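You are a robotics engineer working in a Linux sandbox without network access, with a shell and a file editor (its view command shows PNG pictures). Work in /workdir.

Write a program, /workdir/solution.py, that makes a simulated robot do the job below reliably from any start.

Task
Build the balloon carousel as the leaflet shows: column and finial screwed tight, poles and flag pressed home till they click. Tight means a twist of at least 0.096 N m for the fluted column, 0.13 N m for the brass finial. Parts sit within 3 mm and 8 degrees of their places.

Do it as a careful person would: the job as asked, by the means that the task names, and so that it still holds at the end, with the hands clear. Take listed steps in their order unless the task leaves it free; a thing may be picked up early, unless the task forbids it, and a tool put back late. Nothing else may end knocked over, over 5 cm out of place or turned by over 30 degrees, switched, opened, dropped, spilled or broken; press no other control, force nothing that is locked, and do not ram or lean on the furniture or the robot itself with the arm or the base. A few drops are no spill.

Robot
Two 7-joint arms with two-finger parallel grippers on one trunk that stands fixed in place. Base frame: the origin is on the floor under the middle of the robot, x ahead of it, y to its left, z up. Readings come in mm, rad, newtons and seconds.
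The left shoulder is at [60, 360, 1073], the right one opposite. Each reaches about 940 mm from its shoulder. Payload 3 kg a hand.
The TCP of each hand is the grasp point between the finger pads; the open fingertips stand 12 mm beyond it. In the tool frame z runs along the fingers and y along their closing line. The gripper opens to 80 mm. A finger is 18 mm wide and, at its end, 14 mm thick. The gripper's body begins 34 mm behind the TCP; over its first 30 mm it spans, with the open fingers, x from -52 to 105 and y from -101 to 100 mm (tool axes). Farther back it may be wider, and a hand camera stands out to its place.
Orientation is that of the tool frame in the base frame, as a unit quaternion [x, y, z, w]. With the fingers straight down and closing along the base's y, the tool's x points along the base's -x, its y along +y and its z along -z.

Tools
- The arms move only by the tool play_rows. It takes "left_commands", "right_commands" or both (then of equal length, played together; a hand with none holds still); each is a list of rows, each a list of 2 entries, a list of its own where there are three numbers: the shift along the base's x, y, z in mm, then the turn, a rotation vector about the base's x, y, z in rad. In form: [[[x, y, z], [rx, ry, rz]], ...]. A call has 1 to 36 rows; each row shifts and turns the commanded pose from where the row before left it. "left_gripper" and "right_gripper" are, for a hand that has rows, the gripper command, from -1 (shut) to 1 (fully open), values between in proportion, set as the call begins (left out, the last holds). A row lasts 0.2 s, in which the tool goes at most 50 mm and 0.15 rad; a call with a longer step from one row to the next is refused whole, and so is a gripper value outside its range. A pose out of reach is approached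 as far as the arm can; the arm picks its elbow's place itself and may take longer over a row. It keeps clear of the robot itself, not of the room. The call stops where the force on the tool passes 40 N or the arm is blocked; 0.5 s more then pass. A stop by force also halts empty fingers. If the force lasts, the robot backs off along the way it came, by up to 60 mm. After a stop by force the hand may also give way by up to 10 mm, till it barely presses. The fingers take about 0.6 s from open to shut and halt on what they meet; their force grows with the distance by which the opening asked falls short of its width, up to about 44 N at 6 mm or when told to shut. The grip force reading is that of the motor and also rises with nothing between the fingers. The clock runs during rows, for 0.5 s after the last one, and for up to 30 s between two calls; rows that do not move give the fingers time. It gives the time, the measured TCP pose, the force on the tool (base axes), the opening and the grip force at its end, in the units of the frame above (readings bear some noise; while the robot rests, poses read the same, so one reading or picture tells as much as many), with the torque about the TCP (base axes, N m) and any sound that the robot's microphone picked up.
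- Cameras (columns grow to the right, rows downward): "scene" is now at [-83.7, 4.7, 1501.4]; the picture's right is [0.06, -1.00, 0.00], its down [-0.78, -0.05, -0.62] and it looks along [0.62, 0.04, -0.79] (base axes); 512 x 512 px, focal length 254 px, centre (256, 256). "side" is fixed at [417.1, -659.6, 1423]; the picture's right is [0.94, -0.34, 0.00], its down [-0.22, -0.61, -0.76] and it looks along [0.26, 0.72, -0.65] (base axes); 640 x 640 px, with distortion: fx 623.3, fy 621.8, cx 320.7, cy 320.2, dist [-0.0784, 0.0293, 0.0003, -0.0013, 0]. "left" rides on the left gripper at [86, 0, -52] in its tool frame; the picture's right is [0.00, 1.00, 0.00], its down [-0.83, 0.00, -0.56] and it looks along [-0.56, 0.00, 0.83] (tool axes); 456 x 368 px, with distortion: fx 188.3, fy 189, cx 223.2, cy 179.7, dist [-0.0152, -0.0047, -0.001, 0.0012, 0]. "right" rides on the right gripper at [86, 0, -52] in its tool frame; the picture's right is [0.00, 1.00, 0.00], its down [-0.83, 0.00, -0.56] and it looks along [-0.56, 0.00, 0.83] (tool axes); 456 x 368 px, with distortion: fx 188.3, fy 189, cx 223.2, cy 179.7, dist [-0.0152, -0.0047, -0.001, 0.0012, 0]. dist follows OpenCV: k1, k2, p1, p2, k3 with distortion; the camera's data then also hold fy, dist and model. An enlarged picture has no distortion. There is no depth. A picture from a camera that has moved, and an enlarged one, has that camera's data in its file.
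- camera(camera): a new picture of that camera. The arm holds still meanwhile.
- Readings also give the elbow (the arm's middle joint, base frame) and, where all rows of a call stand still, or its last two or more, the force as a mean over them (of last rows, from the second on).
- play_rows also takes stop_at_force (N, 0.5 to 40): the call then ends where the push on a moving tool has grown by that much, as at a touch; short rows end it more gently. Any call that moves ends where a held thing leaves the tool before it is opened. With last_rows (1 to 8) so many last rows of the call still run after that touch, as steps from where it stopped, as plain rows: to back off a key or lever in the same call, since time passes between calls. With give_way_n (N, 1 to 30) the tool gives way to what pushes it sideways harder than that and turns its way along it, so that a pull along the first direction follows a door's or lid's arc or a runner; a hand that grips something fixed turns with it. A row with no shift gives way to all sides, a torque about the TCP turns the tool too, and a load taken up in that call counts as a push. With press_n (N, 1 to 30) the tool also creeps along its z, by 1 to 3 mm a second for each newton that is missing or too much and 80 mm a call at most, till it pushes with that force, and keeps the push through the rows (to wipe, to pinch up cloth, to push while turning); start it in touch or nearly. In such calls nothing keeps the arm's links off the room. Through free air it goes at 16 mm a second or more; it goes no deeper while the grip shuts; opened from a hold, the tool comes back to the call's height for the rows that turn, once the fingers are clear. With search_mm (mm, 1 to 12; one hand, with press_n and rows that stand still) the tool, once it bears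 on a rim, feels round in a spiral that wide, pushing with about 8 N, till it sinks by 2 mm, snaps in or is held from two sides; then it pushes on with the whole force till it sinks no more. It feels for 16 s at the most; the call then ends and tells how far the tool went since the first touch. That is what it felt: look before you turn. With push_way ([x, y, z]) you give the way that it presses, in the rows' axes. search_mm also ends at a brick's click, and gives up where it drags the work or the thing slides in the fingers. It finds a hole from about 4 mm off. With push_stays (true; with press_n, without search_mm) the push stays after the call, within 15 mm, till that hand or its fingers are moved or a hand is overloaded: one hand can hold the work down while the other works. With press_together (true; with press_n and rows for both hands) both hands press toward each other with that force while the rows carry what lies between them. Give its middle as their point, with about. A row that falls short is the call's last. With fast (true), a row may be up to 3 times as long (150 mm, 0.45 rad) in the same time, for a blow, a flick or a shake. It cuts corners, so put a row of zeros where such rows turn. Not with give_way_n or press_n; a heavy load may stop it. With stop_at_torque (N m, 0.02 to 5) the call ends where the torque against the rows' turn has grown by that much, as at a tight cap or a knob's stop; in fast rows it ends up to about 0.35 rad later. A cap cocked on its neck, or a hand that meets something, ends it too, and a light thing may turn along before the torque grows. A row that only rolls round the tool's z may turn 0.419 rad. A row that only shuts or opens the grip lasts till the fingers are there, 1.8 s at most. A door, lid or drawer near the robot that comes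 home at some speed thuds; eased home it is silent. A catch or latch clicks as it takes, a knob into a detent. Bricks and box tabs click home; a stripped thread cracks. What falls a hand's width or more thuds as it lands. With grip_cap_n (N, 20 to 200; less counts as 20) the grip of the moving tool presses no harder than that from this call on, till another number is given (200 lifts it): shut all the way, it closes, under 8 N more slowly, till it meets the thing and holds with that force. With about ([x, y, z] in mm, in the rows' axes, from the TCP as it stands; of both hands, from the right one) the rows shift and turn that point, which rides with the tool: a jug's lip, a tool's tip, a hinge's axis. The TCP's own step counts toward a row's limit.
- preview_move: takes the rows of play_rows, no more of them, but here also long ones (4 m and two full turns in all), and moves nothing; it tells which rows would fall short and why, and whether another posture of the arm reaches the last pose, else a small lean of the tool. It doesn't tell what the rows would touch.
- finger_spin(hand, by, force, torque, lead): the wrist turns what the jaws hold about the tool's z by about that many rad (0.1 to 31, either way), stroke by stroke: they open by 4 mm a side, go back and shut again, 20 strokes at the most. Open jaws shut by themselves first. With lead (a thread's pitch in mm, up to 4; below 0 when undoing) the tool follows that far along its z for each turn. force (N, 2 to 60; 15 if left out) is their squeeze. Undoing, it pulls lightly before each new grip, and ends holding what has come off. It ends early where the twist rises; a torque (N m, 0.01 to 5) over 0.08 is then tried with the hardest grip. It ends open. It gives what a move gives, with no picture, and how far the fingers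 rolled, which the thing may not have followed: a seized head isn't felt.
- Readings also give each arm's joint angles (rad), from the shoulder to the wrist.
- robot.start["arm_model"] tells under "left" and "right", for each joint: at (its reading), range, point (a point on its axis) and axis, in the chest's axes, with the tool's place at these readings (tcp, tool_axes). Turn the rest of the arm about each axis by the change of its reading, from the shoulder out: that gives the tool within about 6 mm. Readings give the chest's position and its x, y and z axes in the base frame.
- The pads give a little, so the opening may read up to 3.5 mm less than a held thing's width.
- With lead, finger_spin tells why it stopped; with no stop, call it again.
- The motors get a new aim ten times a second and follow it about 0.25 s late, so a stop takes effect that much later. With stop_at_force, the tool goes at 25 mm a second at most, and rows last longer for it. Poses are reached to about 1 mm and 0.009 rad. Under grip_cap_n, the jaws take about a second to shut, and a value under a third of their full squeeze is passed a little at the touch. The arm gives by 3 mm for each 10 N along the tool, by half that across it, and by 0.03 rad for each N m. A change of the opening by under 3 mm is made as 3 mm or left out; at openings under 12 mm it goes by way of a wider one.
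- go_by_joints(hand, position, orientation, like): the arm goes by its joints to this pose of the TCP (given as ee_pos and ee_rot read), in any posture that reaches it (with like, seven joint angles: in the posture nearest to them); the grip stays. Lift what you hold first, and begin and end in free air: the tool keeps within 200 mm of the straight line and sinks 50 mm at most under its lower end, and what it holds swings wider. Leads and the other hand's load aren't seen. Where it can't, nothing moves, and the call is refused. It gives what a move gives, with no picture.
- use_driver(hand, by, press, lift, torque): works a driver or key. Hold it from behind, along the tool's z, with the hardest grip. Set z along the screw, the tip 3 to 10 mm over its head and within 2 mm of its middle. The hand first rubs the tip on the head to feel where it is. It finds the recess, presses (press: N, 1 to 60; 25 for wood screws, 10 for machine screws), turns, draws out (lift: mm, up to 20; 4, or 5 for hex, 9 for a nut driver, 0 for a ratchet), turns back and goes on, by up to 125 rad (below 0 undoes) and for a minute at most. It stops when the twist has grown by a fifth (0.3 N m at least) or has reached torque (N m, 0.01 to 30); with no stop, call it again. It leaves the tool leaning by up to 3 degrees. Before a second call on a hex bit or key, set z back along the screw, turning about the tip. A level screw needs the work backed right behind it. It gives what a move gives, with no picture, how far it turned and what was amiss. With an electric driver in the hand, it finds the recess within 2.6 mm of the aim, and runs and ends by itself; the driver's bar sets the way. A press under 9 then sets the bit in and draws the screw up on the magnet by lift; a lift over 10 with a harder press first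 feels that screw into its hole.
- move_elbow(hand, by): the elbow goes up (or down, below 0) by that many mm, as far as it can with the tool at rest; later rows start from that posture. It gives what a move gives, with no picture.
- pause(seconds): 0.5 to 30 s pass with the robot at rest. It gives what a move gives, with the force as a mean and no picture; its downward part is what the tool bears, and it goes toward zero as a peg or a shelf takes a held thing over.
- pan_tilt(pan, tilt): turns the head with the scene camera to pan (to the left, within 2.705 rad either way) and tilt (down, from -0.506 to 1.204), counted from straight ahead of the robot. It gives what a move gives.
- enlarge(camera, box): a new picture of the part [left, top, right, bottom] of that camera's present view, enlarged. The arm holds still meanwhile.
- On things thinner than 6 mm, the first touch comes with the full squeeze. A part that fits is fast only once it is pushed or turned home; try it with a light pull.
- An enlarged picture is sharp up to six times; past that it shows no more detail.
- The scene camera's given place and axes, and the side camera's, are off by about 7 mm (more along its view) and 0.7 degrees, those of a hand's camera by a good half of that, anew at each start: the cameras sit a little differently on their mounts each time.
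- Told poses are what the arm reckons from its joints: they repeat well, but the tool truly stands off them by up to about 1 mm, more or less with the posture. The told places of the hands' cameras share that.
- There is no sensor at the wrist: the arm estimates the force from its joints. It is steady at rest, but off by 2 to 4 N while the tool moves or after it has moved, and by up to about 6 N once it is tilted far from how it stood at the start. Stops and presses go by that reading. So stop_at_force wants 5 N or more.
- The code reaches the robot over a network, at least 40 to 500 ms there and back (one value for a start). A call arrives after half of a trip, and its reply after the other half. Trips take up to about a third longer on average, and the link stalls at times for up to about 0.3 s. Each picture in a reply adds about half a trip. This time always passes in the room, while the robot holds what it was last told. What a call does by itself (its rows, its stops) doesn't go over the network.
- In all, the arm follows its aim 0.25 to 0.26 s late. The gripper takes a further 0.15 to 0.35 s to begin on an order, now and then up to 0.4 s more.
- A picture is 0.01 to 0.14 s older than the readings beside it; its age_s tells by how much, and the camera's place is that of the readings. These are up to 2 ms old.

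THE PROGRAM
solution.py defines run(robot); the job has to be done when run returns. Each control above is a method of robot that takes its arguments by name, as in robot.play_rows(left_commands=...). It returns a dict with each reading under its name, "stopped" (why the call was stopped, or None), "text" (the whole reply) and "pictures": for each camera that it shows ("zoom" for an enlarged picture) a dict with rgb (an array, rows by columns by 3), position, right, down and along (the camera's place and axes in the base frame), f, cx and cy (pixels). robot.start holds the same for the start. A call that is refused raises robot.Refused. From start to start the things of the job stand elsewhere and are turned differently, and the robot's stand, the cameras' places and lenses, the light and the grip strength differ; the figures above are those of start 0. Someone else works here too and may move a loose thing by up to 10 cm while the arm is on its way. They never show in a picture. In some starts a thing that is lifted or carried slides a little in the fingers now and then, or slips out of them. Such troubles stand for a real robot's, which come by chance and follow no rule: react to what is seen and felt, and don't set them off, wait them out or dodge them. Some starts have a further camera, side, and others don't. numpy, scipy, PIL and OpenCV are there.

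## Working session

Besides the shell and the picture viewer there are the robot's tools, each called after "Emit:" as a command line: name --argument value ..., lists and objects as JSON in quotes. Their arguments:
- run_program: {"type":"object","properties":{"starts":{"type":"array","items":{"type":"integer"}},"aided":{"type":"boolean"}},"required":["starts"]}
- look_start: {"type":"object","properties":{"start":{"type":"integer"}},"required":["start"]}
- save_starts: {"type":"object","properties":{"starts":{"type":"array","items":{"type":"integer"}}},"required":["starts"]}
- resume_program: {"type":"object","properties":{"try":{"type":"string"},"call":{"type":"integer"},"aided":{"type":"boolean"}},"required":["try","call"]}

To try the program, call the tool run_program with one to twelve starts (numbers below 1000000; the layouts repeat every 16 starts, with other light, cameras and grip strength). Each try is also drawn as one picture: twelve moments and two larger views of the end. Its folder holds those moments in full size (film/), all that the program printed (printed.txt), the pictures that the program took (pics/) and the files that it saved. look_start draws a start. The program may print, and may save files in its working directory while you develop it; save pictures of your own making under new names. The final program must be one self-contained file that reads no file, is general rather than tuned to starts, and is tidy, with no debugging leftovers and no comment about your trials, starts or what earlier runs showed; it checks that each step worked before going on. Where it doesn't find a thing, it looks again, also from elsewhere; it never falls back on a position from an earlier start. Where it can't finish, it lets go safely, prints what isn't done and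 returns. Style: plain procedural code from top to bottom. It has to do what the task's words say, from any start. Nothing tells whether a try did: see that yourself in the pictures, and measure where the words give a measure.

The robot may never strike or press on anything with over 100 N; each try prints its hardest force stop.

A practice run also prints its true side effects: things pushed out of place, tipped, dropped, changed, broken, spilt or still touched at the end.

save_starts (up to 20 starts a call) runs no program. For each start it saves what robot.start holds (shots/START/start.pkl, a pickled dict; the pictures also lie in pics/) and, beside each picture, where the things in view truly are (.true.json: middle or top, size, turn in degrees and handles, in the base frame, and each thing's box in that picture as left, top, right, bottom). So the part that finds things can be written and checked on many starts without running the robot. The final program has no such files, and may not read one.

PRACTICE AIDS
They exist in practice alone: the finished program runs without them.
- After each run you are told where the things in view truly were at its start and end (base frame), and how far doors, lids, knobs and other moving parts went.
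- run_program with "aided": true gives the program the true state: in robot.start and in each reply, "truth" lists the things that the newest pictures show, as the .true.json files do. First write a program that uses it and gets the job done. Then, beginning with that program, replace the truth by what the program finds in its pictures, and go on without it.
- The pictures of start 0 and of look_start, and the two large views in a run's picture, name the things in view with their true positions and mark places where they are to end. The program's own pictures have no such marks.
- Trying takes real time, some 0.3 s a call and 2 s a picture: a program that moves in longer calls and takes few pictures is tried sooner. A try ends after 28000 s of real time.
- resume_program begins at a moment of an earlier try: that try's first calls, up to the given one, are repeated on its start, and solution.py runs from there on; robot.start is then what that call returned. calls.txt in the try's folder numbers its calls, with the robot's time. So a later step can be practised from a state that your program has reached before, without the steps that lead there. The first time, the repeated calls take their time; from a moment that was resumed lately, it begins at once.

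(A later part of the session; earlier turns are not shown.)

```bash
cd /workdir; cat src/g_take.py
```

```text
# ---------------------------------------------------------------- planning how to take a part

# the height at which the jaws take a part, its width there, and the height that the fingertips have to stay over
GRIPS = dict(base=(48, 8, 43.5), column=(115, 5.4, 104), pole=(110, 5.8, 31), balloon=(35, 30.4, 2),
             canopy=(32, 23.8, 27.5), finial=(8, 24.8, 2), flag=(12, 13.9, 2))
FALLEN_GRIPS = dict(column=(75, 23.6), pole=(50, 5.8))
SKIM = 1.6  # how close to the table the fingertips come
SQUEEZE = dict(balloon=25)
PITCHES = np.arange(-4, 5) * 0.2
YAWS = np.arange(24) * np.pi / 12


def floor_of(name):
    """The height of a part's lowest point, or of what it rests on if that seems higher."""
    return lowest(kind_of(name), things[name]) - min(drop_of(name, things[name]), 0)


def tip_depth(pitch):
    """How far under the TCP the fingertips are."""
    return 12 * np.cos(pitch) + 9 * np.abs(np.sin(pitch))


def grasps(name, skews):
    """Poses of the tool from which a part can be taken with level jaws, and what goes with them."""
    kind, (place, axes) = kind_of(name), things[name]
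    height, width, clearance = GRIPS[kind]
    if tilt(axes) < 0.2:
        yaws = heading(axes) + np.array([0, np.pi]) if kind == "flag" else YAWS
    else:
        (height, width), clearance = FALLEN_GRIPS.get(kind, (height, width)), SKIM
        yaws = np.arctan2(axes[1, 2], axes[0, 2]) + grid([0, np.pi], skews).sum(1)
    yaw, pitch = grid(yaws, [0] if kind == "flag" and tilt(axes) < 0.2 else PITCHES).T
    points = np.tile(place + axes[:, 2] * height, (len(yaw), 1))
    points[:, 2] = np.maximum(points[:, 2], floor_of(name) + clearance + tip_depth(pitch))
    top = balls_at(kind, things[name]) @ [0, 0, 1, 1]
    return dict(tool=(points, about(2, yaw) @ about(1, pitch) @ FINGERS_DOWN), height=height, width=width,
                opening=width + 13, hover=max(38, top.max() - points[:, 2].min() + 33))


def slant_of(held):
    """The angle between a held part's axis and the fingers; zero if it hangs straight from them."""
    return np.arctan2(held[1][..., 0, 2], -held[1][..., 2, 2])


def sight_costs(tool, points):
    """For many poses of the tool, what it costs that its camera has a poor view of the carousel and of a point on it."""
    top = top_piece()[0]
    eyes, axes = compose(tool, (CAMERA_AT, CAMERA_AXES))
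    rim = (things[top][0] + key_of(top) + ring(62, 0, 16) - eyes[:, None]) @ axes
    shown = (np.abs(rim[..., :2]) < rim[..., 2:] * [1.1, 0.9]).all(-1).mean(-1)
    steep = unit(eyes - points)[:, 2] > 0.96
    return np.where(shown < 0.3, np.inf, 2 * (1 - shown) + 1.5 * hidden(eyes, points, {top}) + steep)


def rank_goals(hand, held, opening, goals, skip):
    """For a part held in some way, the posture from which to lower it to each of its goals, and its cost."""
    tool = compose(goals["poses"], invert(held))
    joints, costs = rank_descents(hand, tool, goals["hover"], opening, skip)
    if "entries" in goals:
        costs += sight_costs(raised(tool, goals["hover"][:, None]), goals["entries"])
    return joints, costs + goals["costs"]


def plan_grasp(name, goals, skews):
    """The hand, the grasp and the posture that best suit both taking a part and bringing it to one of its goals."""
    ways = grasps(name, skews)
    held = compose(invert(ways["tool"]), things[name])
    slants = slant_of(held).round(1)
    best, upright = dict(cost=np.inf), "entries" in goals or name == "base"
    for hand in HANDS:
        joints, costs = rank_descents(hand, ways["tool"], ways["hover"], ways["opening"], [other(hand)])
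        costs += state["doubt"] * state["dice"].random(len(costs)) + 6 * np.abs(held[1][:, 1, 2])
        if upright:
            costs += np.where(np.abs(slants) < 1.65, 2 * np.abs(slants) + (slants != 0), np.inf)
        tried = []
        for choice in cheapest(costs, 99):
            if costs[choice] < best["cost"] and (slants[choice] not in tried or not upright) and len(tried) < 8:
                tried.append(slants[choice])
                one = (held[0][choice], held[1][choice])
                cost = costs[choice] + rank_goals(hand, one, ways["opening"], goals, [other(hand), name])[1].min()
                if cost < best["cost"]:
                    best = dict(cost=cost, hand=hand, choice=choice, joints=joints[choice], opening=ways["opening"])
    return best if np.isfinite(best["cost"]) else None


# ---------------------------------------------------------------- taking a part

def steer(robot, hand, tool, point=np.zeros(3)):
    """Move the tool to a pose, and true up the place of a point that rides with it."""
    aim = tool[0] + tool[1] @ point
    reply = move(robot, hand, tool, step=10)
    for _ in range(3):
        miss = aim - place_points(tool_pose(hand), point[None])[0]
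        if reply["stopped"] or np.linalg.norm(miss * [1, 1, 0.4]) < 0.35:
            break
        reply = shift(robot, hand, miss)
    if reply["stopped"]:
        raise Setback(reply["stopped"])


def lower(robot, hand, depth, force=7):
    """Go straight down, ever slower, till the tool is pushed back; tells how much of the depth is left."""
    goal, before, left = tool_pose(hand)[0][2] - depth, np.inf, depth
    for limit in range(force, force + 4):  # the arm's own friction can pass for a touch
        steps = np.linspace(3.5, 1.2, int(np.clip(left / 2.35 + 1, 1, 36)))
        play(robot, hand, [[-step * UP, np.zeros(3)] for step in steps * left / steps.sum()], stop_at_force=limit)
        left = tool_pose(hand)[0][2] - goal
        if left < 1.2 or before - left < 1 or state["reading"][f"{hand}_force"][2] > 0.6 * limit:
            break
        before = left
    return left


def lift(robot, hand, height):
    reply = shift(robot, hand, height * UP, step=10)
    if reply["stopped"]:
        raise Setback(reply["stopped"])


def descend(robot, hand, name, tool, hover, beyond=0):
    """Bring the fingers straight down by a part; by going some way beyond, they feel for the table."""
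    steer(robot, hand, raised(tool, hover))
    if lower(robot, hand, tool_pose(hand)[0][2] - tool[0][2] + beyond) > 3 + beyond:
        raise Setback(f"the fingers met something over the {name}")
    if state["reading"]["stopped"] or beyond:
        lift(robot, hand, 1.5 if state["reading"]["stopped"] else beyond)


def locate(views, name):
    """See whether a loose part is where it is thought to be; tells how far it is from there."""
    kind, before = kind_of(name), things[name]
    mark_sight(views, name)
    pose, sure = settle_pose(views, name, before)
    if sure * min(1.0, float(colour_score(views, name, pose))) < 0.36:
        pose, sure = search(views, name, before[0] + before[1] @ key_of(kind) + grid(*[np.arange(-30, 31, 3)] * 3))
    if sure < 0.36:
        state["lost_at"] = before[0]
        raise Setback(f"the {name} is not where it was")
    things[name] = pose
    set_base(things["base"])
    ends = on_axis(0, length_of(kind), 2)
    return np.linalg.norm(place_points(pose, ends) - place_points(before, ends), axis=1).max()


def look_closely(robot, name):
    """Measure a loose part from two sides."""
    middle = things[name][0] + things[name][1][:, 2] * length_of(kind_of(name)) / 2
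    hand, views = "left" if middle[1] > 0 else "right", []
    take_turn(robot, hand)
    for bearing, lean in ((-0.8, 0.55), (0.6, 0.35)):
        if aim_camera(robot, hand, middle, 200, bearing * np.sign(middle[1]), lean, name):
            views.append(snap_part(robot, hand, name, things[name], 25))
    if views:
        locate(views, name)


def pick_up(robot, name, goals, skews=(0,)):
    """Take a part, in a way that suits its goals, without lifting it yet; tells whether there is such a way."""
    for _ in range(4):
        plan = plan_grasp(name, goals, skews)
        if not plan:
            return False
        hand, standing = plan["hand"], tilt(things[name][1]) < 0.2
        take_turn(robot, hand)
        grip(robot, hand, plan["opening"])
        if not travel(robot, hand, plan["joints"]):
            state["doubt"] += 1
        elif (locate([snap_part(robot, hand, name, things[name], 14)], name) < 6
              and standing == (tilt(things[name][1]) < 0.2)):
            break
    else:
        raise Setback(f"the hand does not get over the {name}")
    ways = grasps(name, skews)
    tool = tuple(part[plan["choice"]] for part in ways["tool"])
    descend(robot, hand, name, tool, ways["hover"], 0 if standing else 5)
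    width = grip(robot, hand, 0, grip_cap_n=SQUEEZE.get(kind_of(name), 200))
    if state["reading"]["stopped"] or not max(1.2, ways["width"] - 6) < width < ways["width"] + 5:
        state["lost_at"] = things[name][0]
        raise Setback(f"the fingers missed the {name}")
    place, axes = compose(invert(tool_pose(hand)), things[name])
    grasped = place + axes[:, 2] * ways["height"]
    if abs(slant_of((place, axes))) < 0.1:  # the pads' grooves set it straight
        axes = about(2, heading(axes)) @ np.diag([1.0, -1.0, -1.0])
        grasped[0] = 0
    load.update(name=name, hand=hand, pose=(grasped * [1, 0, 1] - axes[:, 2] * ways["height"], axes), width=width,
                height=ways["height"], opening=ways["opening"], hover=ways["hover"], origin=things[name], failures=0)
    if name != "base":
        del things[name]
    return True


def load_pose():
    return compose(tool_pose(load["hand"]), load["pose"])


def still_held():
    """Whether a part is still between the jaws; if it has gone, its last place is noted."""
    if load and opening_of(load["hand"]) < max(0.9, load["width"] - 4.5):
        state["lost_at"] = load_pose()[0]
        load.clear()
    return bool(load)


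def check_load():
    name = load["name"]
    if not still_held():
        raise Setback(f"the {name} slipped out of the fingers")


def fit_load(view, swung):
    """The pose at which a view best shows the held part, which may have slid or swung; and how sure that is."""
    name, kind, frame = load["name"], kind_of(load["name"]), view["tool"][1]
    reach, swings = (25, np.arange(-4, 5) * 0.08) if swung else (10, [0])
    if abs(slant_of(load["pose"])) < 0.03 and not swung:
        ways, spread = frame.T[1:] * [[0.15], [1]], [0.4, 0.5, 3, 0.02, 0.03, 0.05]
    else:
        ways, spread = (frame @ CAMERA_AXES).T[:2] * [[0.3], [0.6]], [2, 0.5, 2, 0.03, 0.1, 0.03]
    poses = [compose(view["tool"], compose((np.zeros(3), about(1, swing)), load["pose"])) for swing in swings]
    moved = sorted((slide([view], kind, pose, [name], ways, reach) for pose in poses), key=surety)[-3:]
    found = [fit([view], kind, pose, [name], spread, frame, load["height"], (3, 2.5, 2, 1.5, 1, 0.6, 0.4))
             for pose in (poses[len(poses) // 2], *(pose for pose, _ in moved))]
    return max((found[0][0], found[0][1] + 0.02), *found[1:], key=surety)


def look_at_load(robot):
    """Measure how the part sits in the fingers."""
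    for margin, enough in ((10, 0.48), (25, 0.33)):
        check_load()
        view = snap_part(robot, load["hand"], load["name"], load_pose(), margin)
        pose, sure = fit_load(view, False)
        if sure < 0.66:
            pose, sure = max((pose, sure + 0.08), fit_load(view, True), key=surety)
        if sure > enough:
            load["pose"] = compose(invert(view["tool"]), pose)
            return
        grip(robot, load["hand"], 0)
    check_load()
    raise Setback(f"the {load['name']} does not sit well in the fingers")


def carry(robot, goals):
    """Bring the held part over the handiest of its goals; tells which that is, or None if none can be reached."""
    joints, costs = rank_goals(load["hand"], load["pose"], load["opening"], goals, [])
    costs += state["doubt"] * state["dice"].random(len(costs))
    choice = next((choice for choice in cheapest(costs, 8) if travel(robot, load["hand"], joints[choice])), None)
    check_load()
    return choice


def release(robot):
    """Open the jaws and draw the hand up and away."""
    hand, opening, hover = load["hand"], load["opening"], load["hover"]
    load.clear()
    grip(robot, hand, opening)
    lift(robot, hand, hover)


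def free_spots(around, reach, room, skip):
    """Places on the bare table round a point, and what it costs that they have less room than wished."""
    spots = np.r_[around[:2], state["table"]] + grid(*[np.arange(-reach, reach + 1, 10)] * 2, [0])
    taken = (state["heights"] > 0) | (MAP_X[:, None] < state["front"]) | (MAP_X[:, None] > state["back"] - 40)
    edge = on_map(ndimage.distance_transform_edt(~taken & (MAP_Y < state["wall"] - 60)) * CELL, spots)
    balls = np.concatenate([balls_at(kind_of(name), pose) for name, pose in things.items() if name not in skip])
    gap = (cdist(spots[:, :2], balls[:, :2]) - balls[:, 3]).min(1)
    return spots, np.minimum(edge, gap), np.maximum(room - gap, 0) / 15


def far_apart(spots, costs, count, distance):
    """The cheapest few spots that lie some way from each other."""
    picks = []
    for choice in cheapest(costs, 600):
        if len(picks) < count and all(np.linalg.norm(spots[choice] - spots[pick]) > distance for pick in picks):
            picks.append(choice)
    return picks


def spare_goals(name, pose):
    """Free places near the robot where a part can be laid as it lies, with its top toward the robot."""
    kind, wish = kind_of(name), np.array([630, 0.6 * pose[0][1], state["table"]])
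    spots, gap, costs = free_spots(wish, 200, 130, [name])
    costs += np.linalg.norm(spots - wish, axis=1) / 80 + np.maximum(20 + max(length_of(kind) / 2, radius_of(kind)) - gap, 0)
    spot, swing = grid(far_apart(spots, costs, 4, 50), YAWS[::2]).T
    spot, axes = spot.astype(int), about(2, swing) @ pose[1]
    places = spots[spot] - axes[:, :, 2] * [1, 1, 0] * length_of(kind) / 2
    places[:, 2] += pose[0][2] - lowest(kind, pose) + 5
    return dict(poses=(places, axes), hover=30, costs=costs[spot] + 4 * axes[:, 0, 2])


def lay_down(robot, *choices):
    """Put the held part down at the first set of goals that can be reached, or else where it is."""
    for goals in choices:
        if carry(robot, goals) is not None:
            break
    lower(robot, load["hand"], lowest(kind_of(load["name"]), load_pose()) - state["table"] + 1, 6)
    things[load["name"]] = load_pose()
    state["lost_at"] = load_pose()[0]
    release(robot)


def put_back(robot):
    """Put the held part where it came from, or else on a free place."""
    place, axes = raised(load["origin"], 4)
    origin = dict(poses=(place[None], axes[None]), hover=25, costs=0)
    lay_down(robot, origin, spare_goals(load["name"], load["origin"]))


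def plan_push(name):
    """Pushes with shut fingers, drawn at random, that would bring a part out into the open; and their costs."""
    balls, dice, count = balls_at(kind_of(name), things[name]), state["dice"], 8000
    middle = np.average(balls[:, :3], 0, balls[:, 3] ** 3)
    spots, gap, costs = free_spots(middle, 60, 130, [name])
    ways = (spots - middle) * [1, 1, 0]
    others, lengths = obstacles("left", middle, 180, [name, "right"]), np.linalg.norm(ways, axis=1)
    room = [ball_gap(balls + share * np.pad(ways, [(0, 0), (0, 1)])[:, None], others) for share in np.arange(9) / 8]
    usable = (np.min(room, 0) > min(room[0][0] - 1.5, 3)) & (lengths > 30) & (lengths < 66) & (gap > 8)
    costs += np.maximum(45 - gap, 0) / 5 + np.linalg.norm(spots[:, :2] - [630, 0.6 * middle[1]], axis=1) / 80
    if not usable.any():
        return None
    spot = dice.choice(np.flatnonzero(usable), count)
    extent = (np.linalg.norm(balls[:, :3] - middle, axis=1) + balls[:, 3]).max()
    skew, aside, back = dice.uniform([-0.5, -9, 10], [0.5, 9, extent + 9], (count, 3)).T
    face = about(2, np.arctan2(ways[spot, 1], ways[spot, 0]) + skew)
    pitch, flip = dice.choice([0, 0, -0.4, 0.4], count), dice.choice([-np.pi / 2, np.pi / 2], count)
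    places = middle - unit(ways[spot]) * back[:, None] - 14 * face[..., 0] + aside[:, None] * face[..., 1]
    places[:, 2] = floor_of(name) + SKIM + tip_depth(pitch)
    axes = face @ about(2, flip) @ about(1, pitch) @ FINGERS_DOWN
    places += axes[..., 2] * [-12, -12, 0]
    strokes = ways[spot] + unit(ways[spot]) * back[:, None]
    costs = costs[spot] + back / 8 + 2 * np.abs(skew) + np.abs(aside) / 4 + np.abs(pitch)
    for share in np.arange(9) / 8:
        good = np.flatnonzero(np.isfinite(costs))
        if len(good):
            tool = (places[good] + share * strokes[good], axes[good])
            costs[good[hand_gap("left", tool, 0, ["right", name] if share else ["right"]) < 3]] = np.inf
    picks = cheapest(costs, 150)
    return dict(tool=(places[picks], axes[picks]), strokes=strokes[picks], ways=ways[spot[picks]], costs=costs[picks])


def push_out(robot, name):
    """Push a part that the jaws don't get round; tells whether there is a way to."""
    pushes, hover, plans = plan_push(name), grasps(name, (0,))["hover"], []
    for hand in HANDS if pushes and len(pushes["costs"]) else ():
        (places, axes), skip = pushes["tool"], [other(hand)]
        joints, costs = rank_descents(hand, (places, axes), hover, 0, skip)
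        costs += pushes["costs"] + rank_descents(hand, (places + pushes["strokes"], axes), hover, 0, [*skip, name])[1]
        plans += [(costs[choice], hand, choice, joints[choice]) for choice in cheapest(costs, 3)]
    for _, hand, choice, joints in sorted(plans, key=lambda plan: plan[0]):
        take_turn(robot, hand)
        grip(robot, hand, 0)
        if travel(robot, hand, joints):
            stroke = pushes["strokes"][choice]
            descend(robot, hand, name, tuple(part[choice] for part in pushes["tool"]), hover, 5)
            shift(robot, hand, stroke, step=5, stop_at_force=14)
            shift(robot, hand, -5 * unit(stroke))
            lift(robot, hand, hover)
            things[name] = (things[name][0] + 0.85 * pushes["ways"][choice], things[name][1])
            return True
    return False
```

```bash
cd /workdir; cat src/f_look.py src/i_finish.py
```

```text
# ---------------------------------------------------------------- looking

# the hand, its place, and how far to the left (in pixels) its pictures are aimed
VIEWPOINTS = (("right", (580, -300, 1080), 0), ("right", (620, -110, 1080), -20),
              ("left", (600, 170, 1080), 55), ("left", (620, 20, 1080), 25))
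ZOOM_HEIGHT = 373 / 456


def enlarge(robot, hand, centre, half):
    """An enlarged view from a hand's camera, of a box given by its middle and half its width."""
    frame = np.array(state["lens"][hand]["rgb"].shape[1::-1])
    half = np.minimum(np.array([half, half * ZOOM_HEIGHT]), frame / 2)
    centre = np.clip(centre, half, frame - half)
    reply = listen(robot.enlarge(camera=hand, box=[int(edge) for edge in (*(centre - half), *(centre + half))]))
    return make_view(hand, reply["pictures"]["zoom"], opening_of(hand))


def snap(robot, hand, points, margin):
    """An enlarged view that shows some points with a margin round them."""
    lens = state["lens"][hand]
    wide = dict(hand=hand, told=compose(tool_pose(hand), (CAMERA_AT, CAMERA_AXES)), f=lens["f"],
                centre=np.array([lens["cx"], lens["cy"]]))
    pixels, depth = project(wide, points)
    margin = margin * lens["f"] / depth[:, None]
    low, high = (pixels - margin).min(0), (pixels + margin).max(0)
    return enlarge(robot, hand, (low + high) / 2, max(34, *((high - low) / [2.2, 2.2 * ZOOM_HEIGHT])))


def snap_part(robot, hand, name, pose, margin):
    balls = balls_at(kind_of(name), pose)
    return snap(robot, hand, balls[:, :3], balls[:, 3:] + margin)


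def aim_camera(robot, hand, point, distance, bearing, lean, name=None):
    """Point a hand's camera at a place or a part, from about the given tool heading and lean of the view."""
    off = grid(np.arange(-5, 6) * 0.25, [-0.4, -0.2, 0, 0.2, 0.4], [0, 35, 80])
    axes = about(2, bearing + off[:, 0]) @ about(1, CAMERA_LEAN - lean - off[:, 1]) @ FINGERS_DOWN
    eyes = point - (axes @ CAMERA_AXES[:, 2]) * (distance + off[:, 2:])
    costs = np.abs(off) @ [2, 2, 0.015] + 4 * hidden(eyes, point, {name})
    return reach_one(robot, hand, (eyes - axes @ CAMERA_AT, axes), costs)


def survey(robot, attempt):
    """Pictures of the whole table from four places, which differ from one attempt to the next."""
    views = []
    for hand, place, aside in VIEWPOINTS:
        if not holds(hand):
            take_turn(robot, hand)
            grip(robot, hand, 80)
            steps = (np.arange(3) + attempt) % 3
            places = place + np.outer(steps, [20, -35 * np.sign(place[1]), 0])
            if reach_one(robot, hand, (places, np.tile(FINGERS_DOWN, (3, 1, 1))), np.arange(3)):
                middle = state["lens"][hand]["cx"] + aside
                views += [enlarge(robot, hand, (middle + column, row), 70) for row in (110, 205) for column in (-66, 66)]
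    return views


def scan(robot, place, bearing):
    """Pictures of the table round a place, from close by."""
    hand = "left" if place[1] > 0 else "right"
    take_turn(robot, hand)
    if not aim_camera(robot, hand, place, 320, bearing, 0.4):
        return []
    middle = np.array([state["lens"][hand]["cx"], state["lens"][hand]["cy"]])
    return [enlarge(robot, hand, middle + tile, 62) for tile in grid([-58, 58], [-52, 40])]


def circle_base(robot):
    """Pictures of the base from several sides, by both hands."""
    views = []
    for hand, side in (("left", 1), ("right", -1)):
        take_turn(robot, hand)
        for bearing, lean in ((0.9, 0.6), (-0.3, 0.85), (-1.4, 0.5), (-2.6, 0.45), (-3.3, 0.1)):
            if aim_camera(robot, hand, things["base"][0] + 40 * UP, 240, side * bearing, lean, "base"):
                views.append(snap_part(robot, hand, "base", things["base"], 16))
    return views


def find_base(views):
    """Find the base anew; of headings that look alike it is given the one nearest to the last."""
    last = things.get("base")
    pose, sure = settle_pose(views, "base", last) if last else (None, 0.0)
    if sure < 0.45:
        for name in seats:
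            del things[name]
        heights = np.arange(640, 860, 15) if not state["table"] else [state["table"] + BASE_TOP]
        pose, sure = search(views, "base", grid(np.arange(500, 950, 8), np.arange(-400, 450, 8), heights))
    if last:
        set_base(last)
    if sure < 0.25:
        raise Setback("the base is not to be seen")
    set_base(fit_carousel(views_of(views, pose[0]), pose[0], np.pi)[0] if last else pose)


def settle_in(robot, attempt):
    """Learn the room and the hands' cameras, and find the base. Returns pictures of the whole table."""
    views = survey(robot, attempt)
    state["white"] = {hand: balance_white([view for view in views if view["hand"] == hand]) for hand in HANDS}
    things.clear()
    state["table"] = 0.0
    find_base(views)
    state["table"] = things["base"][0][2]
    map_room(views)
    state["heights"] = np.full(state["heights"].shape, 160.0)
    around = circle_base(robot)
    bases = {hand: calibrate(around + views, hand) for hand in HANDS}
    state["levels"] = {hand: base[0][2] for hand, base in bases.items()}
    set_base(((bases["left"][0] + bases["right"][0]) / 2, bases["left"][1]))
    state["table"] = things["base"][0][2]
    map_room(views)
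    return views


def shows_in_place(views, name):
    """Whether the pictures bear out that a part is where it is thought to be."""
    mark_sight(views, name)
    pose, sure = fit(views_of(views, things[name][0]), kind_of(name), things[name], [name], [1, 1, 1, 0.01, 0.01, 0.1])
    return sure * min(1.0, float(colour_score(views, name, pose))) > 0.3


def take_stock(robot, attempt):
    """Find the base and the loose parts afresh; those that don't show well are sought from closer by."""
    if state["levels"]:
        views = survey(robot, attempt)
        find_base(views)
    else:
        views = settle_in(robot, attempt)
    if load:
        return
    doubted = state.pop("doubted", None)
    if doubted and not shows_in_place(views, doubted):
        del seats[doubted]
    loose = [name for name in SEARCH_ORDER if name not in seats]
    for name in loose:
        things.pop(name, None)
    places = grid([620, 820], np.linspace(-380, state["wall"] - 120, 4))
    if "lost_at" in state:
        lost_at = state.pop("lost_at")[:2]
        places = [lost_at, lost_at, *places[np.argsort(np.linalg.norm(places - lost_at, axis=1))]]
    places, hinted = list(places), set()
    for count in range(12):
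        map_table(views)
        for name in [name for name in loose if name not in things]:
            pose, sure = search(views, name, spots_for(name))
            if sure > max(0.46 - 0.015 * count, 0.35):
                things[name] = pose
            elif sure > 0.28 and name not in hinted:
                hinted.add(name)
                places.insert(0, pose[0][:2])
        if all(name in things for name in loose) or not places:
            break
        views += scan(robot, np.r_[places.pop(0), state["table"]], (attempt + count) % 3 * 1.3 - 1.3)
    map_table(views)


def begin(robot):
    """Forget all, and take the room to be tight until it has been seen."""
    for record in (state, things, seats, load):
        record.clear()
    note(robot.start)
    read_arms(robot.start)
    blank = np.zeros((len(MAP_X), len(MAP_Y)))
    balls = arm_balls("left", joints_of("left")[None])[0]
    state.update(offset={hand: np.zeros(6) for hand in HANDS}, lens=robot.start["pictures"], table=0.0, levels={},
                 boards=blank, around_boards=blank, heights=blank, back=np.full(len(MAP_Y), MAP_X[-1]),
                 sheet=np.zeros((0, 4)), rims=np.zeros((0, 4)), wall=(balls[:, 1] + balls[:, 3]).max() + 10,
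                 dice=np.random.default_rng(0), doubt=0.0, clicked=False, step=None)


# ---------------------------------------------------------------- making the parts fast

THREADS = dict(column=(1.25, 18.5, 0.096), finial=(1.0, 37.5, 0.13))  # pitch, turn that runs it down, twist asked for
STROKE, STROKES = 0.16, 9
UPRIGHT_GRIPS = dict(column=(107, 24.6), pole=(105, 5.8), finial=(14.5, 24.8), flag=(14.5, 13.9))


def come_down_on(robot, name, yaws=YAWS, swing=0.0):
    """Bring open jaws straight down round a fitted part, ready to turn by some angle; tells which hand it is."""
    height, width = UPRIGHT_GRIPS[kind_of(name)]
    hover, ways = length_of(kind_of(name)) - height + 26, []
    places, axes = np.tile(things[name][0] + height * UP, (len(yaws), 1)), about(2, yaws) @ FINGERS_DOWN
    for hand in HANDS:
        joints, costs = rank_descents(hand, (places, axes), hover, width + 13, [name, other(hand)])
        costs += (np.abs(joints[:, 6] - sense_of(hand) * swing / 2 - arms[hand]["range"][6].mean()) / 2) ** 4
        costs += np.linalg.norm(tool_pose(hand)[0] - places[0]) / 200 + state["doubt"] * state["dice"].random(len(costs))
        ways += [(costs[choice], hand, choice, joints[choice]) for choice in cheapest(costs, 3)]
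    for _, hand, choice, joints in sorted(ways, key=lambda way: way[0]):
        take_turn(robot, hand)
        grip(robot, hand, width + 13)
        arrived = travel(robot, hand, joints)
        if arrived and not gauge(robot, hand, name):
            inspect(robot, hand, name)
            arrived = travel(robot, hand, joints)
        if arrived:
            tool = (np.r_[look_at_tip(robot, hand, name)[:2], things[name][0][2] + height], axes[choice])
            steer(robot, hand, raised(tool, hover))
            if lower(robot, hand, hover) > 3:
                raise Setback(f"the fingers met something over the {name}")
            steer(robot, hand, tool)
            return hand
    raise Setback(f"the hand does not get over the {name}")


def come_away(robot, hand, name):
    """Open the jaws round a fitted part, draw the hand up and look at the part."""
    height, width = UPRIGHT_GRIPS[kind_of(name)]
    grip(robot, hand, width + 13)
    lift(robot, hand, length_of(kind_of(name)) - height + 26)
    inspect(robot, hand, name)


def run_down(robot, hand, name):
    """Spin the part between the jaws down its thread till the twist rises."""
    lead, turns, _ = THREADS[name]
    (place, axes), wrist, height, total = tool_pose(hand), joints_of(hand)[6], height_of(name), 0.0
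    for _ in range(8):
        text = note(robot.finger_spin(hand=hand, by=13, force=20, torque=0.1, lead=lead))["text"]
        total += sum(map(float, re.findall(r"fingers rolled: *(-?[\d.]*\d)", text)))
        shift(robot, hand, np.zeros(3), sense_of(hand) * (joints_of(hand)[6] - wrist) * UP)
        sunk = min(total * lead / (2 * np.pi), height)
        set_seat(name, height - sunk)
        steer(robot, hand, (place - sunk * UP, axes))
        if "rose to the torque" in text or total > turns + 12:
            break


def tighten(robot, hand, name):
    """Turn the part on in short strokes with the hardest grip; tells the greatest twist that it took.

    The twist is the drop of the torque's reading as the jaws open, which leaves out the arm's own friction.
    """
    greatest = 0.0
    for stroke in range(STROKES):
        grip(robot, hand, 0, grip_cap_n=200)
        strained = shift(robot, hand, np.zeros(3), -STROKE * UP)[f"{hand}_ft_torque"][2]
        grip(robot, hand, UPRIGHT_GRIPS[name][1] + 8)
        greatest = max(greatest, strained - state["reading"][f"{hand}_ft_torque"][2])
        if greatest > THREADS[name][2] * (1.7 - 0.06 * stroke):
            break
    return greatest


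def screw_tight(robot, name):
    """Screw a part down and tight, with some twist to spare."""
    twist = 0.0
    for spare in (1.2, 1.15, 1.1, 1.0):
        hand = come_down_on(robot, name, swing=-STROKE * STROKES)
        run_down(robot, hand, name)
        twist = max(twist, tighten(robot, hand, name))
        come_away(robot, hand, name)
        if height_of(name) > 2.2:
            inspect(robot, hand, name, from_here=False)
        if height_of(name) > 2.2:
            twist = 0.0
        if twist > spare * THREADS[name][2]:
            return
    raise Setback(f"the {name} does not get tight")


def press_home(robot, name):
    """Press a pole or the flag down till it clicks; the flag's pennant is first turned the way the leaflet shows."""
    def swing():
        return np.clip(wrap(pennant_heading() - heading(things[name][1])), -1.6, 1.6) if name == "flag" else 0.0

    presses = 0
    for _ in range(7):
        if state["clicked"] or (presses > 1 and height_of(name) < 1):
            return
        yaws = heading(things[name][1]) + np.array([0, np.pi]) if name == "flag" else YAWS
        hand = come_down_on(robot, name, yaws, swing())
        grip(robot, hand, 0, grip_cap_n=200)
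        angle, before = swing(), tool_pose(hand)[1]
        shift(robot, hand, np.zeros(3), angle * UP)
        set_seat(name, height_of(name), tool_pose(hand)[1] @ before.T @ things[name][1])
        if abs(angle) < 0.3:
            press(robot, hand)
            presses += 1
        come_away(robot, hand, name)
    if not state["clicked"]:
        raise Setback(f"the {name} does not click")


# ---------------------------------------------------------------- the job

STEPS = ("column", *POLES, *BALLOONS, "canopy", "finial", "flag")
PATIENCE = 8  # how often one step may go wrong


def fit_part(robot, name):
    """Do one step of the leaflet, from wherever it was left."""
    kind = kind_of(name)
    if name in seats:
        hand = "left" if things[name][0][1] > 0 else "right"
        take_turn(robot, hand)
    else:
        if not load:
            fetch(robot, name)
        hand = load["hand"]
        put_on(robot, name)
    inspect(robot, hand, name)
    if kind in THREADS:
        screw_tight(robot, name)
    elif kind in ("pole", "flag"):
        press_home(robot, name)
    set_seat(name, 0)


def back_off(robot):
    """Get the hands up from the work. A part is put back if it is held out of turn or has failed to go on twice."""
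    note(robot.pause(seconds=1))
    if load:
        grip(robot, load["hand"], 0)
        load["failures"] += 1
    if load.get("name") == "base":
        load.clear()
    still_held()
    for hand in HANDS:
        if tool_pose(hand)[0][2] - state["table"] < 260:
            if not holds(hand):
                grip(robot, hand, min(80, opening_of(hand) + 13))
            shift(robot, hand, 45 * UP, step=10)
    if still_held() and (load["failures"] > 1 or load["name"] != state["step"]):
        put_back(robot)


def finish(robot):
    """Put back what is still held and draw both arms back."""
    if still_held():
        put_back(robot)
    for hand in HANDS:
        park(robot, hand)


def run(robot):
    begin(robot)
    todo, attempt, failures = list(STEPS), 0, 0
    while todo and failures < PATIENCE:
        try:
            if attempt:
                back_off(robot)
            take_stock(robot, attempt)
            if not seats and not load:
                bring_base_near(robot)
                clear_the_way(robot)
            while todo:
                state["step"] = todo[0]
                fit_part(robot, todo[0])
                todo.pop(0)
                failures, state["doubt"] = 0, 0.0
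        except Exception as trouble:
            print(f"Looking again: {trouble}.")
            attempt, failures = attempt + 1, failures + 1
            state["doubt"] += 0.7
    for step in (back_off, finish) if todo else (finish,):
        try:
            step(robot)
        except Exception as trouble:
            print(f"While drawing back: {trouble}.")
    print("Not done: " + ", ".join(todo) if todo else "The carousel is built.")
```

```bash
cd /workdir; cat dev/t_mc.py; cat /tmp/a.py; cat /tmp/mc1.txt | tail -70
```

```text
import os
for k in ('OMP_NUM_THREADS','OPENBLAS_NUM_THREADS','MKL_NUM_THREADS'): os.environ[k]='1'
exec(open('/workdir/dev/fake.py').read())
cv2.setNumThreads(1)
import traceback
RUNS=sorted(r for r in os.listdir('/workdir/runs') if r[:3] in('027','028'))
class Kin(Fake):
    Refused=KeyError
    def set(s,h,q):
        r=Fake.set(s,h,q); r['stopped']=None; r['text']=''; return r
    def play_rows(s,**k):
        h='left' if 'left_commands' in k else 'right'; rows=np.array(k[h+'_commands']); q=joints_of(h)[None]; p,R=tool_pose(h); s.r=dict(state['reading'])
        if rows.any():
            for i,(d,w) in enumerate(rows):
                p=p+d; R=turn(w)@R
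                if i%4==3 or i==len(rows)-1:
                    q0=q; q=solve_joints(h,(p[None],R[None]),q)[0]; q[:,6]=q0[:,6]+wrap(q[:,6]-q0[:,6])
        if h+'_gripper' in k: s.r[h+'_opening']=max(40*(k[h+'_gripper']+1),W[0])
        if 'press_n' in k: state['clicked']=True
        return s.set(h,q[0])
    def pause(s,seconds): return dict(state['reading'],stopped=None)
W=[0]; LOG=[]
def snap(*a): return None
def locate(v,n): return 0
def look_at_base(*a): return True
def look_at_tip(r,h,name): return things[name][0]+UP*length_of(kind_of(name))
def look_at_load(r): pass
def gauge(robot,hand,name):
    eye = compose(tool_pose(hand), (CAMERA_AT, CAMERA_AXES))[0]
    if unit(eye - things[name][0] - length_of(kind_of(name)) * UP)[2] > 0.95: return False
    set_seat(name,0); return True
def run_down(*a): pass
def tighten(robot,hand,name): shift(robot,hand,np.zeros(3),-0.5*UP); return 1
def take_stock(*a): pass
_descend=descend
def descend(robot,hand,name,tool,hover,beyond=0):
    W[0]=grasps(name,(0,))['width'] if opening_of(hand)>7 else 0; _descend(robot,hand,name,tool,hover,beyond)
_release=release
def release(r): W[0]=0; _release(r)
def logged(n):
    f=globals()[n]
    def g(r,name):
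        at=things[name]; out=f(r,name); LOG.append(f"{n} {name} {at[0][:2].round()} z{np.degrees(np.arctan2(at[1][1,2],at[1][0,2])):.0f} t{np.degrees(tilt(at[1])):.0f} {out}"); return out
    globals()[n]=g
logged('shift_aside'); logged('push_out')
def lying(kind,dice):
    if kind=='flag': return about(2,dice.uniform(0,7))@about(1,dice.choice([1.6,1.78]))@about(2,dice.choice([-1.57,1.57]))
    return about(2,dice.uniform(0,7))@about(1,LYING[kind])
def scatter(name,dice,lie,near=None):
    kind=kind_of(name); things.pop(name,None)
    for _ in range(2000):
        R=lying(kind,dice) if lie else about(2,dice.uniform(0,7))
        lo,hi={'balloon':(-340,80),'canopy':(150,380),'finial':(-30,440),'flag':(80,450)}.get(kind,(-300,400))
        p=np.array([dice.uniform(535,895),dice.uniform(lo,hi),0.])
        if kind=='canopy': p[0]=dice.uniform(590,800)
        if near is not None: p[:2]=near[:2]+dice.normal(0,45,2)
        p[2]=state['table']-lowest(kind,(p,R)); B=balls_at(kind,(p,R))
        O=np.concatenate([balls_at(kind_of(n),q) for n,q in things.items()]+[state['rims'],state['sheet']])
        if (cdist(B[:,:2],O[O[:,2]<state['table']+60][:,:2])-B[:,3:]-O[O[:,2]<state['table']+60][:,3]).min()>(2 if lie else 12) and on_map(state['heights'],B[:,:3]).max()==0 and B[:,1].max()<state['wall']-45 and B[:,0].min()>state['front']+10 and (B[:,0]<np.interp(B[:,1],MAP_Y,state['back'])).all():
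            things[name]=(p,R); return
    raise RuntimeError('no room')
def setup(seed):
    dice=np.random.default_rng(seed); run=RUNS[seed%len(RUNS)]; f=f'/tmp/mc_{run}.pkl'
    if not os.path.exists(f):
        import re as _re
        n=int(sorted(glob.glob(f'/workdir/runs/{run}/ck_*'))[0].split('ck_')[1][:4]); load_ck(run,n)
        C=[c for c in calls(run) if c['name']=='enlarge' and 'out' in c]; V=[view_at(run,c['n']) for c in C[:16]]
        b=[t for t in truths(int(run.split('start')[1])) if t['name']=='carousel base'][0]
        things['base']=(np.r_[b['centre'][:2],state['table']],things['base'][1]); map_table(V)
        state['heights']=np.where(MAP_Y>-380,state['boards'],state['heights']); state['lens']=None
        pickle.dump((dict(state),dict(arms),dict(things)),open(f+str(seed),'wb')); os.rename(f+str(seed),f)
    for a,b in zip((state,arms,things,seats,load),(*pickle.load(open(f,'rb')),{},{})): a.clear(); a.update(b)
    state['reading']=dict(state['reading'],stopped=None); state['dice']=np.random.default_rng(0)
    for n in LOW_PARTS: things.pop(n)
    for n in ('canopy',*BALLOONS,'finial','flag'): scatter(n,dice,n=='flag')
    return dice,run
def one(seed,drop=False):
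    LOG.clear(); W[0]=0; t0=time.process_time(); dice,run=setup(seed); r=Kin(state['reading']); r.say=False
    start=dict(things); drops=set(dice.choice(STEPS[:-3]+STEPS[-2:],3,replace=False)) if drop else set()
    todo,failures=list(STEPS),0
    while todo and failures<4:
        try:
            if failures: back_off(r)
            if not seats and not load: bring_base_near(r); clear_the_way(r)
            while todo:
                state['step']=n=todo[0]
                if n in drops: drops.remove(n); scatter(n,dice,True,things[n][0]); LOG.append('drop '+n)
                fit_part(r,n); todo.pop(0); failures=0; state['doubt']=0.
        except Setback as ex:
            LOG.append('!! '+str(ex)); failures+=1; state['doubt']+=.7
        except Exception:
            LOG.append(traceback.format_exc()); break
    if todo: pickle.dump((0,todo[0],dict(state),dict(arms),dict(things),dict(seats),dict(load)),open(f'/tmp/mcfail_{seed}.pkl','wb'))
    return seed,run,todo[:1],start['base'][0][:2].round(),things['base'][0][:2].round(),round(time.process_time()-t0),list(LOG)
if __name__=='__main__' and len(sys.argv)>2:
    from multiprocessing import Pool
    def job(s):
        try: return one(s,len(sys.argv)>3)
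        except Exception as ex: return s,'ERR',traceback.format_exc(),0,0,0,[]
    with Pool(os.cpu_count()) as p:
        for o in p.imap_unordered(job,range(int(sys.argv[1]),int(sys.argv[2]))):
            print('FAIL' if o[2] else 'ok',*o[:-1],'|',' ; '.join(o[-1][:14]),flush=True)
import sys; seeds=sys.argv[1:]; sys.argv=sys.argv[:1]
exec(open('/workdir/dev/t_mc.py').read())
def load_fail(seed):
    n,name,st,ar,th,se,lo=pickle.load(open(f'/tmp/mcfail_{seed}.pkl','rb'))
    for a,b in ((state,st),(arms,ar),(things,th),(seats,se),(load,lo)): a.clear(); a.update(b)
    return name
for seed in seeds:
    name=load_fail(seed); p=things[name][0]; print(seed,name,p,'back',np.interp(p[1],MAP_Y,state['back']),'wall',state['wall'],'base',things['base'][0],'drop',drop_of(name,things[name]),'heights',on_map(state['heights'],p[None]))
    w=grasps(name,(0,)); 
    for h in HANDS:
        g=hand_gap(h,w['tool'],w['opening'],[other(h)]); j,c=rank_postures(h,w['tool'],w['opening'],[other(h)]); j,c2=rank_descents(h,w['tool'],w['hover'],w['opening'],[other(h)])
        print('  ',h,'gap max',g.max().round(1),(g>2).sum(),'postures',np.isfinite(c).sum(),'descents',np.isfinite(c2).sum())
ok 2 027_start62 [] [660.  58.] [660.  58.] 17 | 
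ok 1 027_start61 [] [711.  89.] [601.  89.] 18 | 
ok 4 027_start64 [] [713. -12.] [643. -82.] 20 | 
FAIL 3 027_start63 ['finial'] [737.  60.] [597.  50.] 45 | shift_aside finial [870.  67.] z0 t0 False ; push_out finial [870.  67.] z0 t0 False ; shift_aside finial [870.  67.] z0 t0 False ; push_out finial [870.  67.] z0 t0 False ; shift_aside finial [870.  67.] z0 t0 False ; push_out finial [870.  67.] z0 t0 False ; shift_aside finial [870.  67.] z0 t0 False ; push_out finial [870.  67.] z0 t0 False ; !! there is no way to take the finial ; shift_aside finial [870.  67.] z0 t0 False ; push_out finial [870.  67.] z0 t0 False ; shift_aside finial [870.  67.] z0 t0 False ; push_out finial [870.  67.] z0 t0 False ; shift_aside finial [870.  67.] z0 t0 False
ok 5 027_start65 [] [808.  82.] [718.  42.] 25 | 
ok 6 027_start66 [] [678.   9.] [638. -81.] 22 | 
ok 7 027_start67 [] [751. 111.] [691.  31.] 16 | shift_aside flag [591. 179.] z1 t102 False ; shift_aside flag [591. 179.] z1 t102 True
ok 9 028_start69 [] [720. -30.] [660. -60.] 21 | 
ok 8 028_start68 [] [762.  10.] [712.  -0.] 25 | shift_aside flag [883. 354.] z68 t92 True
ok 11 028_start71 [] [670.  -9.] [670.  -9.] 17 | 
ok 10 028_start70 [] [650.  38.] [610.  78.] 24 | shift_aside flag [763. 122.] z-130 t102 True
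ok 12 028_start72 [] [745. -24.] [695.  36.] 22 | 
ok 13 028_start73 [] [719.  69.] [619. 129.] 27 | !! there is no way to bring the pole 4 to its place
ok 15 028_start75 [] [624.  30.] [624.  30.] 26 | shift_aside flag [886. 367.] z-50 t102 True
FAIL 14 028_start74 ['finial'] [697. -72.] [ 637. -102.] 43 | shift_aside finial [894. 367.] z0 t0 False ; push_out finial [894. 367.] z0 t0 False ; shift_aside finial [894. 367.] z0 t0 False ; push_out finial [894. 367.] z0 t0 False ; shift_aside finial [894. 367.] z0 t0 False ; push_out finial [894. 367.] z0 t0 False ; shift_aside finial [894. 367.] z0 t0 False ; push_out finial [894. 367.] z0 t0 False ; !! there is no way to take the finial ; shift_aside finial [894. 367.] z0 t0 False ; push_out finial [894. 367.] z0 t0 False ; shift_aside finial [894. 367.] z0 t0 False ; push_out finial [894. 367.] z0 t0 False ; shift_aside finial [894. 367.] z0 t0 False
ok 17 028_start83 [] [751. 111.] [681.  -9.] 19 | shift_aside flag [732. 267.] z-23 t92 False ; push_out flag [732. 267.] z-23 t92 True
ok 18 027_start60 [] [774.  94.] [774.  14.] 19 | 
FAIL 16 028_start80 ['balloon green'] [713. -12.] [653. -52.] 67 | shift_aside balloon green [886.  24.] z0 t0 False ; shift_aside balloon green [886.  24.] z0 t0 False ; push_out balloon green [886.  24.] z0 t0 False ; shift_aside balloon green [886.  24.] z0 t0 False ; push_out balloon green [886.  24.] z0 t0 False ; shift_aside balloon green [886.  24.] z0 t0 False ; push_out balloon green [886.  24.] z0 t0 False ; shift_aside balloon green [886.  24.] z0 t0 False ; push_out balloon green [886.  24.] z0 t0 False ; !! there is no way to take the balloon green ; shift_aside balloon green [886.  24.] z0 t0 False ; push_out balloon green [886.  24.] z0 t0 False ; shift_aside balloon green [886.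  24.] z0 t0 False ; push_out balloon green [886.  24.] z0 t0 False
ok 19 027_start61 [] [711.  89.] [661.  79.] 25 | shift_aside flag [833. 133.] z38 t102 True ; shift_aside flag [757. 202.] z-172 t102 True
ok 20 027_start62 [] [660.  58.] [660.  58.] 21 | shift_aside finial [814.  52.] z0 t0 True
ok 21 027_start63 [] [737.  60.] [697.  30.] 21 | shift_aside balloon yellow [694. -64.] z0 t0 True
ok 23 027_start65 [] [808.  82.] [768.  22.] 18 | 
ok 24 027_start66 [] [678.   9.] [648. -11.] 23 | shift_aside flag [624. 372.] z103 t102 True
ok 25 027_start67 [] [751. 111.] [661. -19.] 20 | shift_aside balloon blue [778. -18.] z0 t0 True
FAIL 22 027_start64 ['balloon red'] [713. -12.] [713. -12.] 63 | shift_aside balloon red [891.  18.] z0 t0 False ; shift_aside balloon red [891.  18.] z0 t0 False ; push_out balloon red [891.  18.] z0 t0 False ; shift_aside balloon red [891.  18.] z0 t0 False ; push_out balloon red [891.  18.] z0 t0 False ; shift_aside balloon red [891.  18.] z0 t0 False ; push_out balloon red [891.  18.] z0 t0 False ; shift_aside balloon red [891.  18.] z0 t0 False ; push_out balloon red [891.  18.] z0 t0 False ; !! there is no way to take the balloon red ; shift_aside balloon red [891.  18.] z0 t0 False ; push_out balloon red [891.  18.] z0 t0 False ; shift_aside balloon red [891.  18.] z0 t0 False ; push_out balloon red [891.  18.] z0 t0 False
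ok 27 028_start69 [] [720. -30.] [680. -60.] 21 | shift_aside finial [859. -10.] z0 t0 True
ok 26 028_start68 [] [762.  10.] [682. -60.] 26 | shift_aside balloon yellow [865. -34.] z0 t0 True ; shift_aside flag [778. 405.] z26 t102 True
ok 28 028_start70 [] [650.  38.] [650.  38.] 21 | shift_aside flag [777. 129.] z-149 t92 True
ok 29 028_start71 [] [670.  -9.] [650. -39.] 20 | 
ok 31 028_start73 [] [719.  69.] [649.  99.] 20 | shift_aside flag [619. 225.] z-120 t92 True
ok 32 028_start74 [] [697. -72.] [657. -82.] 23 | shift_aside flag [638. 380.] z154 t102 False ; push_out flag [638. 380.] z154 t102 True ; shift_aside flag [595. 363.] z154 t102 True
FAIL 30 028_start72 ['finial'] [745. -24.] [715.  -4.] 60 | shift_aside finial [874. 346.] z0 t0 False ; push_out finial [874. 346.] z0 t0 False ; shift_aside finial [874. 346.] z0 t0 False ; push_out finial [874. 346.] z0 t0 False ; shift_aside finial [874. 346.] z0 t0 False ; push_out finial [874. 346.] z0 t0 False ; shift_aside finial [874. 346.] z0 t0 False ; push_out finial [874. 346.] z0 t0 False ; !! there is no way to take the finial ; shift_aside finial [874. 346.] z0 t0 False ; push_out finial [874. 346.] z0 t0 False ; shift_aside finial [874. 346.] z0 t0 False ; push_out finial [874. 346.] z0 t0 False ; shift_aside finial [874. 346.] z0 t0 False
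ok 33 028_start75 [] [624.  30.] [624.  30.] 18 | shift_aside flag [804. 255.] z120 t102 False ; push_out flag [804. 255.] z120 t102 True
ok 34 028_start80 [] [713. -12.] [713. -12.] 25 | shift_aside balloon red [819.  30.] z0 t0 True
ok 35 028_start83 [] [751. 111.] [751.   1.] 19 | 
ok 36 027_start60 [] [774.  94.] [684.  34.] 19 | 
ok 37 027_start61 [] [711.  89.] [601. 149.] 20 | shift_aside flag [838. 121.] z132 t92 True
ok 38 027_start62 [] [660.  58.] [660.  -2.] 19 | 
ok 39 027_start63 [] [737.  60.] [717.   0.] 21 | shift_aside flag [722. 389.] z93 t102 True
ok 40 027_start64 [] [713. -12.] [713. -12.] 18 | shift_aside flag [688. 426.] z-39 t92 True
ok 41 027_start65 [] [808.  82.] [608.  12.] 17 | shift_aside flag [810. 399.] z100 t92 True
ok 43 027_start67 [] [751. 111.] [681.  51.] 16 | shift_aside flag [565. 199.] z-19 t92 True
ok 42 027_start66 [] [678.   9.] [678.   9.] 28 | shift_aside balloon blue [857. -13.] z0 t0 True ; shift_aside flag [692. 388.] z91 t102 True
ok 44 028_start68 [] [762.  10.] [722.  -0.] 29 | shift_aside balloon red [873.  49.] z0 t0 True ; shift_aside finial [639.  39.] z0 t0 True ; shift_aside flag [820. 415.] z6 t102 False ; push_out flag [820. 415.] z6 t102 True ; shift_aside flag [845. 398.] z6 t102 True
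ok 46 028_start70 [] [650.  38.] [650.  38.] 24 | 
ok 47 028_start71 [] [670.  -9.] [670.  -9.] 18 | 
FAIL 45 028_start69 ['flag'] [720. -30.] [690. -40.] 78 | shift_aside balloon red [846. -75.] z0 t0 True ; shift_aside flag [886. 348.] z84 t102 False ; push_out flag [886. 348.] z84 t102 True ; shift_aside flag [894. 322.] z84 t102 False ; push_out flag [894. 322.] z84 t102 True ; shift_aside flag [894. 365.] z84 t102 False ; push_out flag [894. 365.] z84 t102 False ; shift_aside flag [894. 365.] z84 t102 False ; push_out flag [894. 365.] z84 t102 False ; !! there is no way to take the flag ; shift_aside flag [894. 365.] z84 t102 False ; push_out flag [894. 365.] z84 t102 False ; shift_aside flag [894. 365.] z84 t102 False ; push_out flag [894. 365.] z84 t102 False
ok 48 028_start72 [] [745. -24.] [665. -74.] 25 | shift_aside flag [849. 317.] z-105 t102 True
FAIL 49 028_start73 ['balloon green'] [719.  69.] [599. 169.] 19 | !! there is no way to bring the balloon green to its place ; !! there is no way to bring the balloon green to its place ; !! there is no way to bring the balloon green to its place ; !! there is no way to bring the balloon green to its place
ok 50 028_start74 [] [697. -72.] [697. -22.] 22 | 
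ok 51 028_start75 [] [624.  30.] [624.  30.] 23 | 
ok 52 028_start80 [] [713. -12.] [713. -12.] 22 | shift_aside finial [714.  90.] z0 t0 True
ok 53 028_start83 [] [751. 111.] [681.  41.] 19 | 
ok 55 027_start61 [] [711.  89.] [631. 119.] 19 | 
ok 56 027_start62 [] [660.  58.] [640.  98.] 20 | 
FAIL 54 027_start60 ['finial'] [774.  94.] [614. 124.] 51 | shift_aside finial [878.  98.] z0 t0 False ; push_out finial [878.  98.] z0 t0 False ; shift_aside finial [878.  98.] z0 t0 False ; push_out finial [878.  98.] z0 t0 False ; shift_aside finial [878.  98.] z0 t0 False ; push_out finial [878.  98.] z0 t0 False ; shift_aside finial [878.  98.] z0 t0 False ; push_out finial [878.  98.] z0 t0 False ; !! there is no way to take the finial ; shift_aside finial [878.  98.] z0 t0 False ; push_out finial [878.  98.] z0 t0 False ; shift_aside finial [878.  98.] z0 t0 False ; push_out finial [878.  98.] z0 t0 False ; shift_aside finial [878.  98.] z0 t0 False
FAIL 57 027_start63 ['pole 4'] [737.  60.] [597. 140.] 11 | !! there is no way to bring the pole 4 to its place ; !! there is no way to bring the pole 4 to its place ; !! there is no way to bring the pole 4 to its place ; !! there is no way to bring the pole 4 to its place
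ok 59 027_start65 [] [808.  82.] [688. -28.] 19 | shift_aside flag [762. 231.] z-151 t102 True
FAIL 58 027_start64 ['flag'] [713. -12.] [713. -12.] 44 | shift_aside balloon red [874.  32.] z0 t0 True ; shift_aside flag [881. 420.] z-87 t102 False ; push_out flag [881. 420.] z-87 t102 False ; shift_aside flag [881. 420.] z-87 t102 False ; push_out flag [881. 420.] z-87 t102 False ; shift_aside flag [881. 420.] z-87 t102 False ; push_out flag [881. 420.] z-87 t102 False ; shift_aside flag [881. 420.] z-87 t102 False ; push_out flag [881. 420.] z-87 t102 False ; !! there is no way to take the flag ; shift_aside flag [881. 420.] z-87 t102 False ; push_out flag [881. 420.] z-87 t102 False ; shift_aside flag [881. 420.] z-87 t102 False ; push_out flag [881. 420.] z-87 t102 False
ok 60 027_start66 [] [678.   9.] [678.   9.] 23 | 
```

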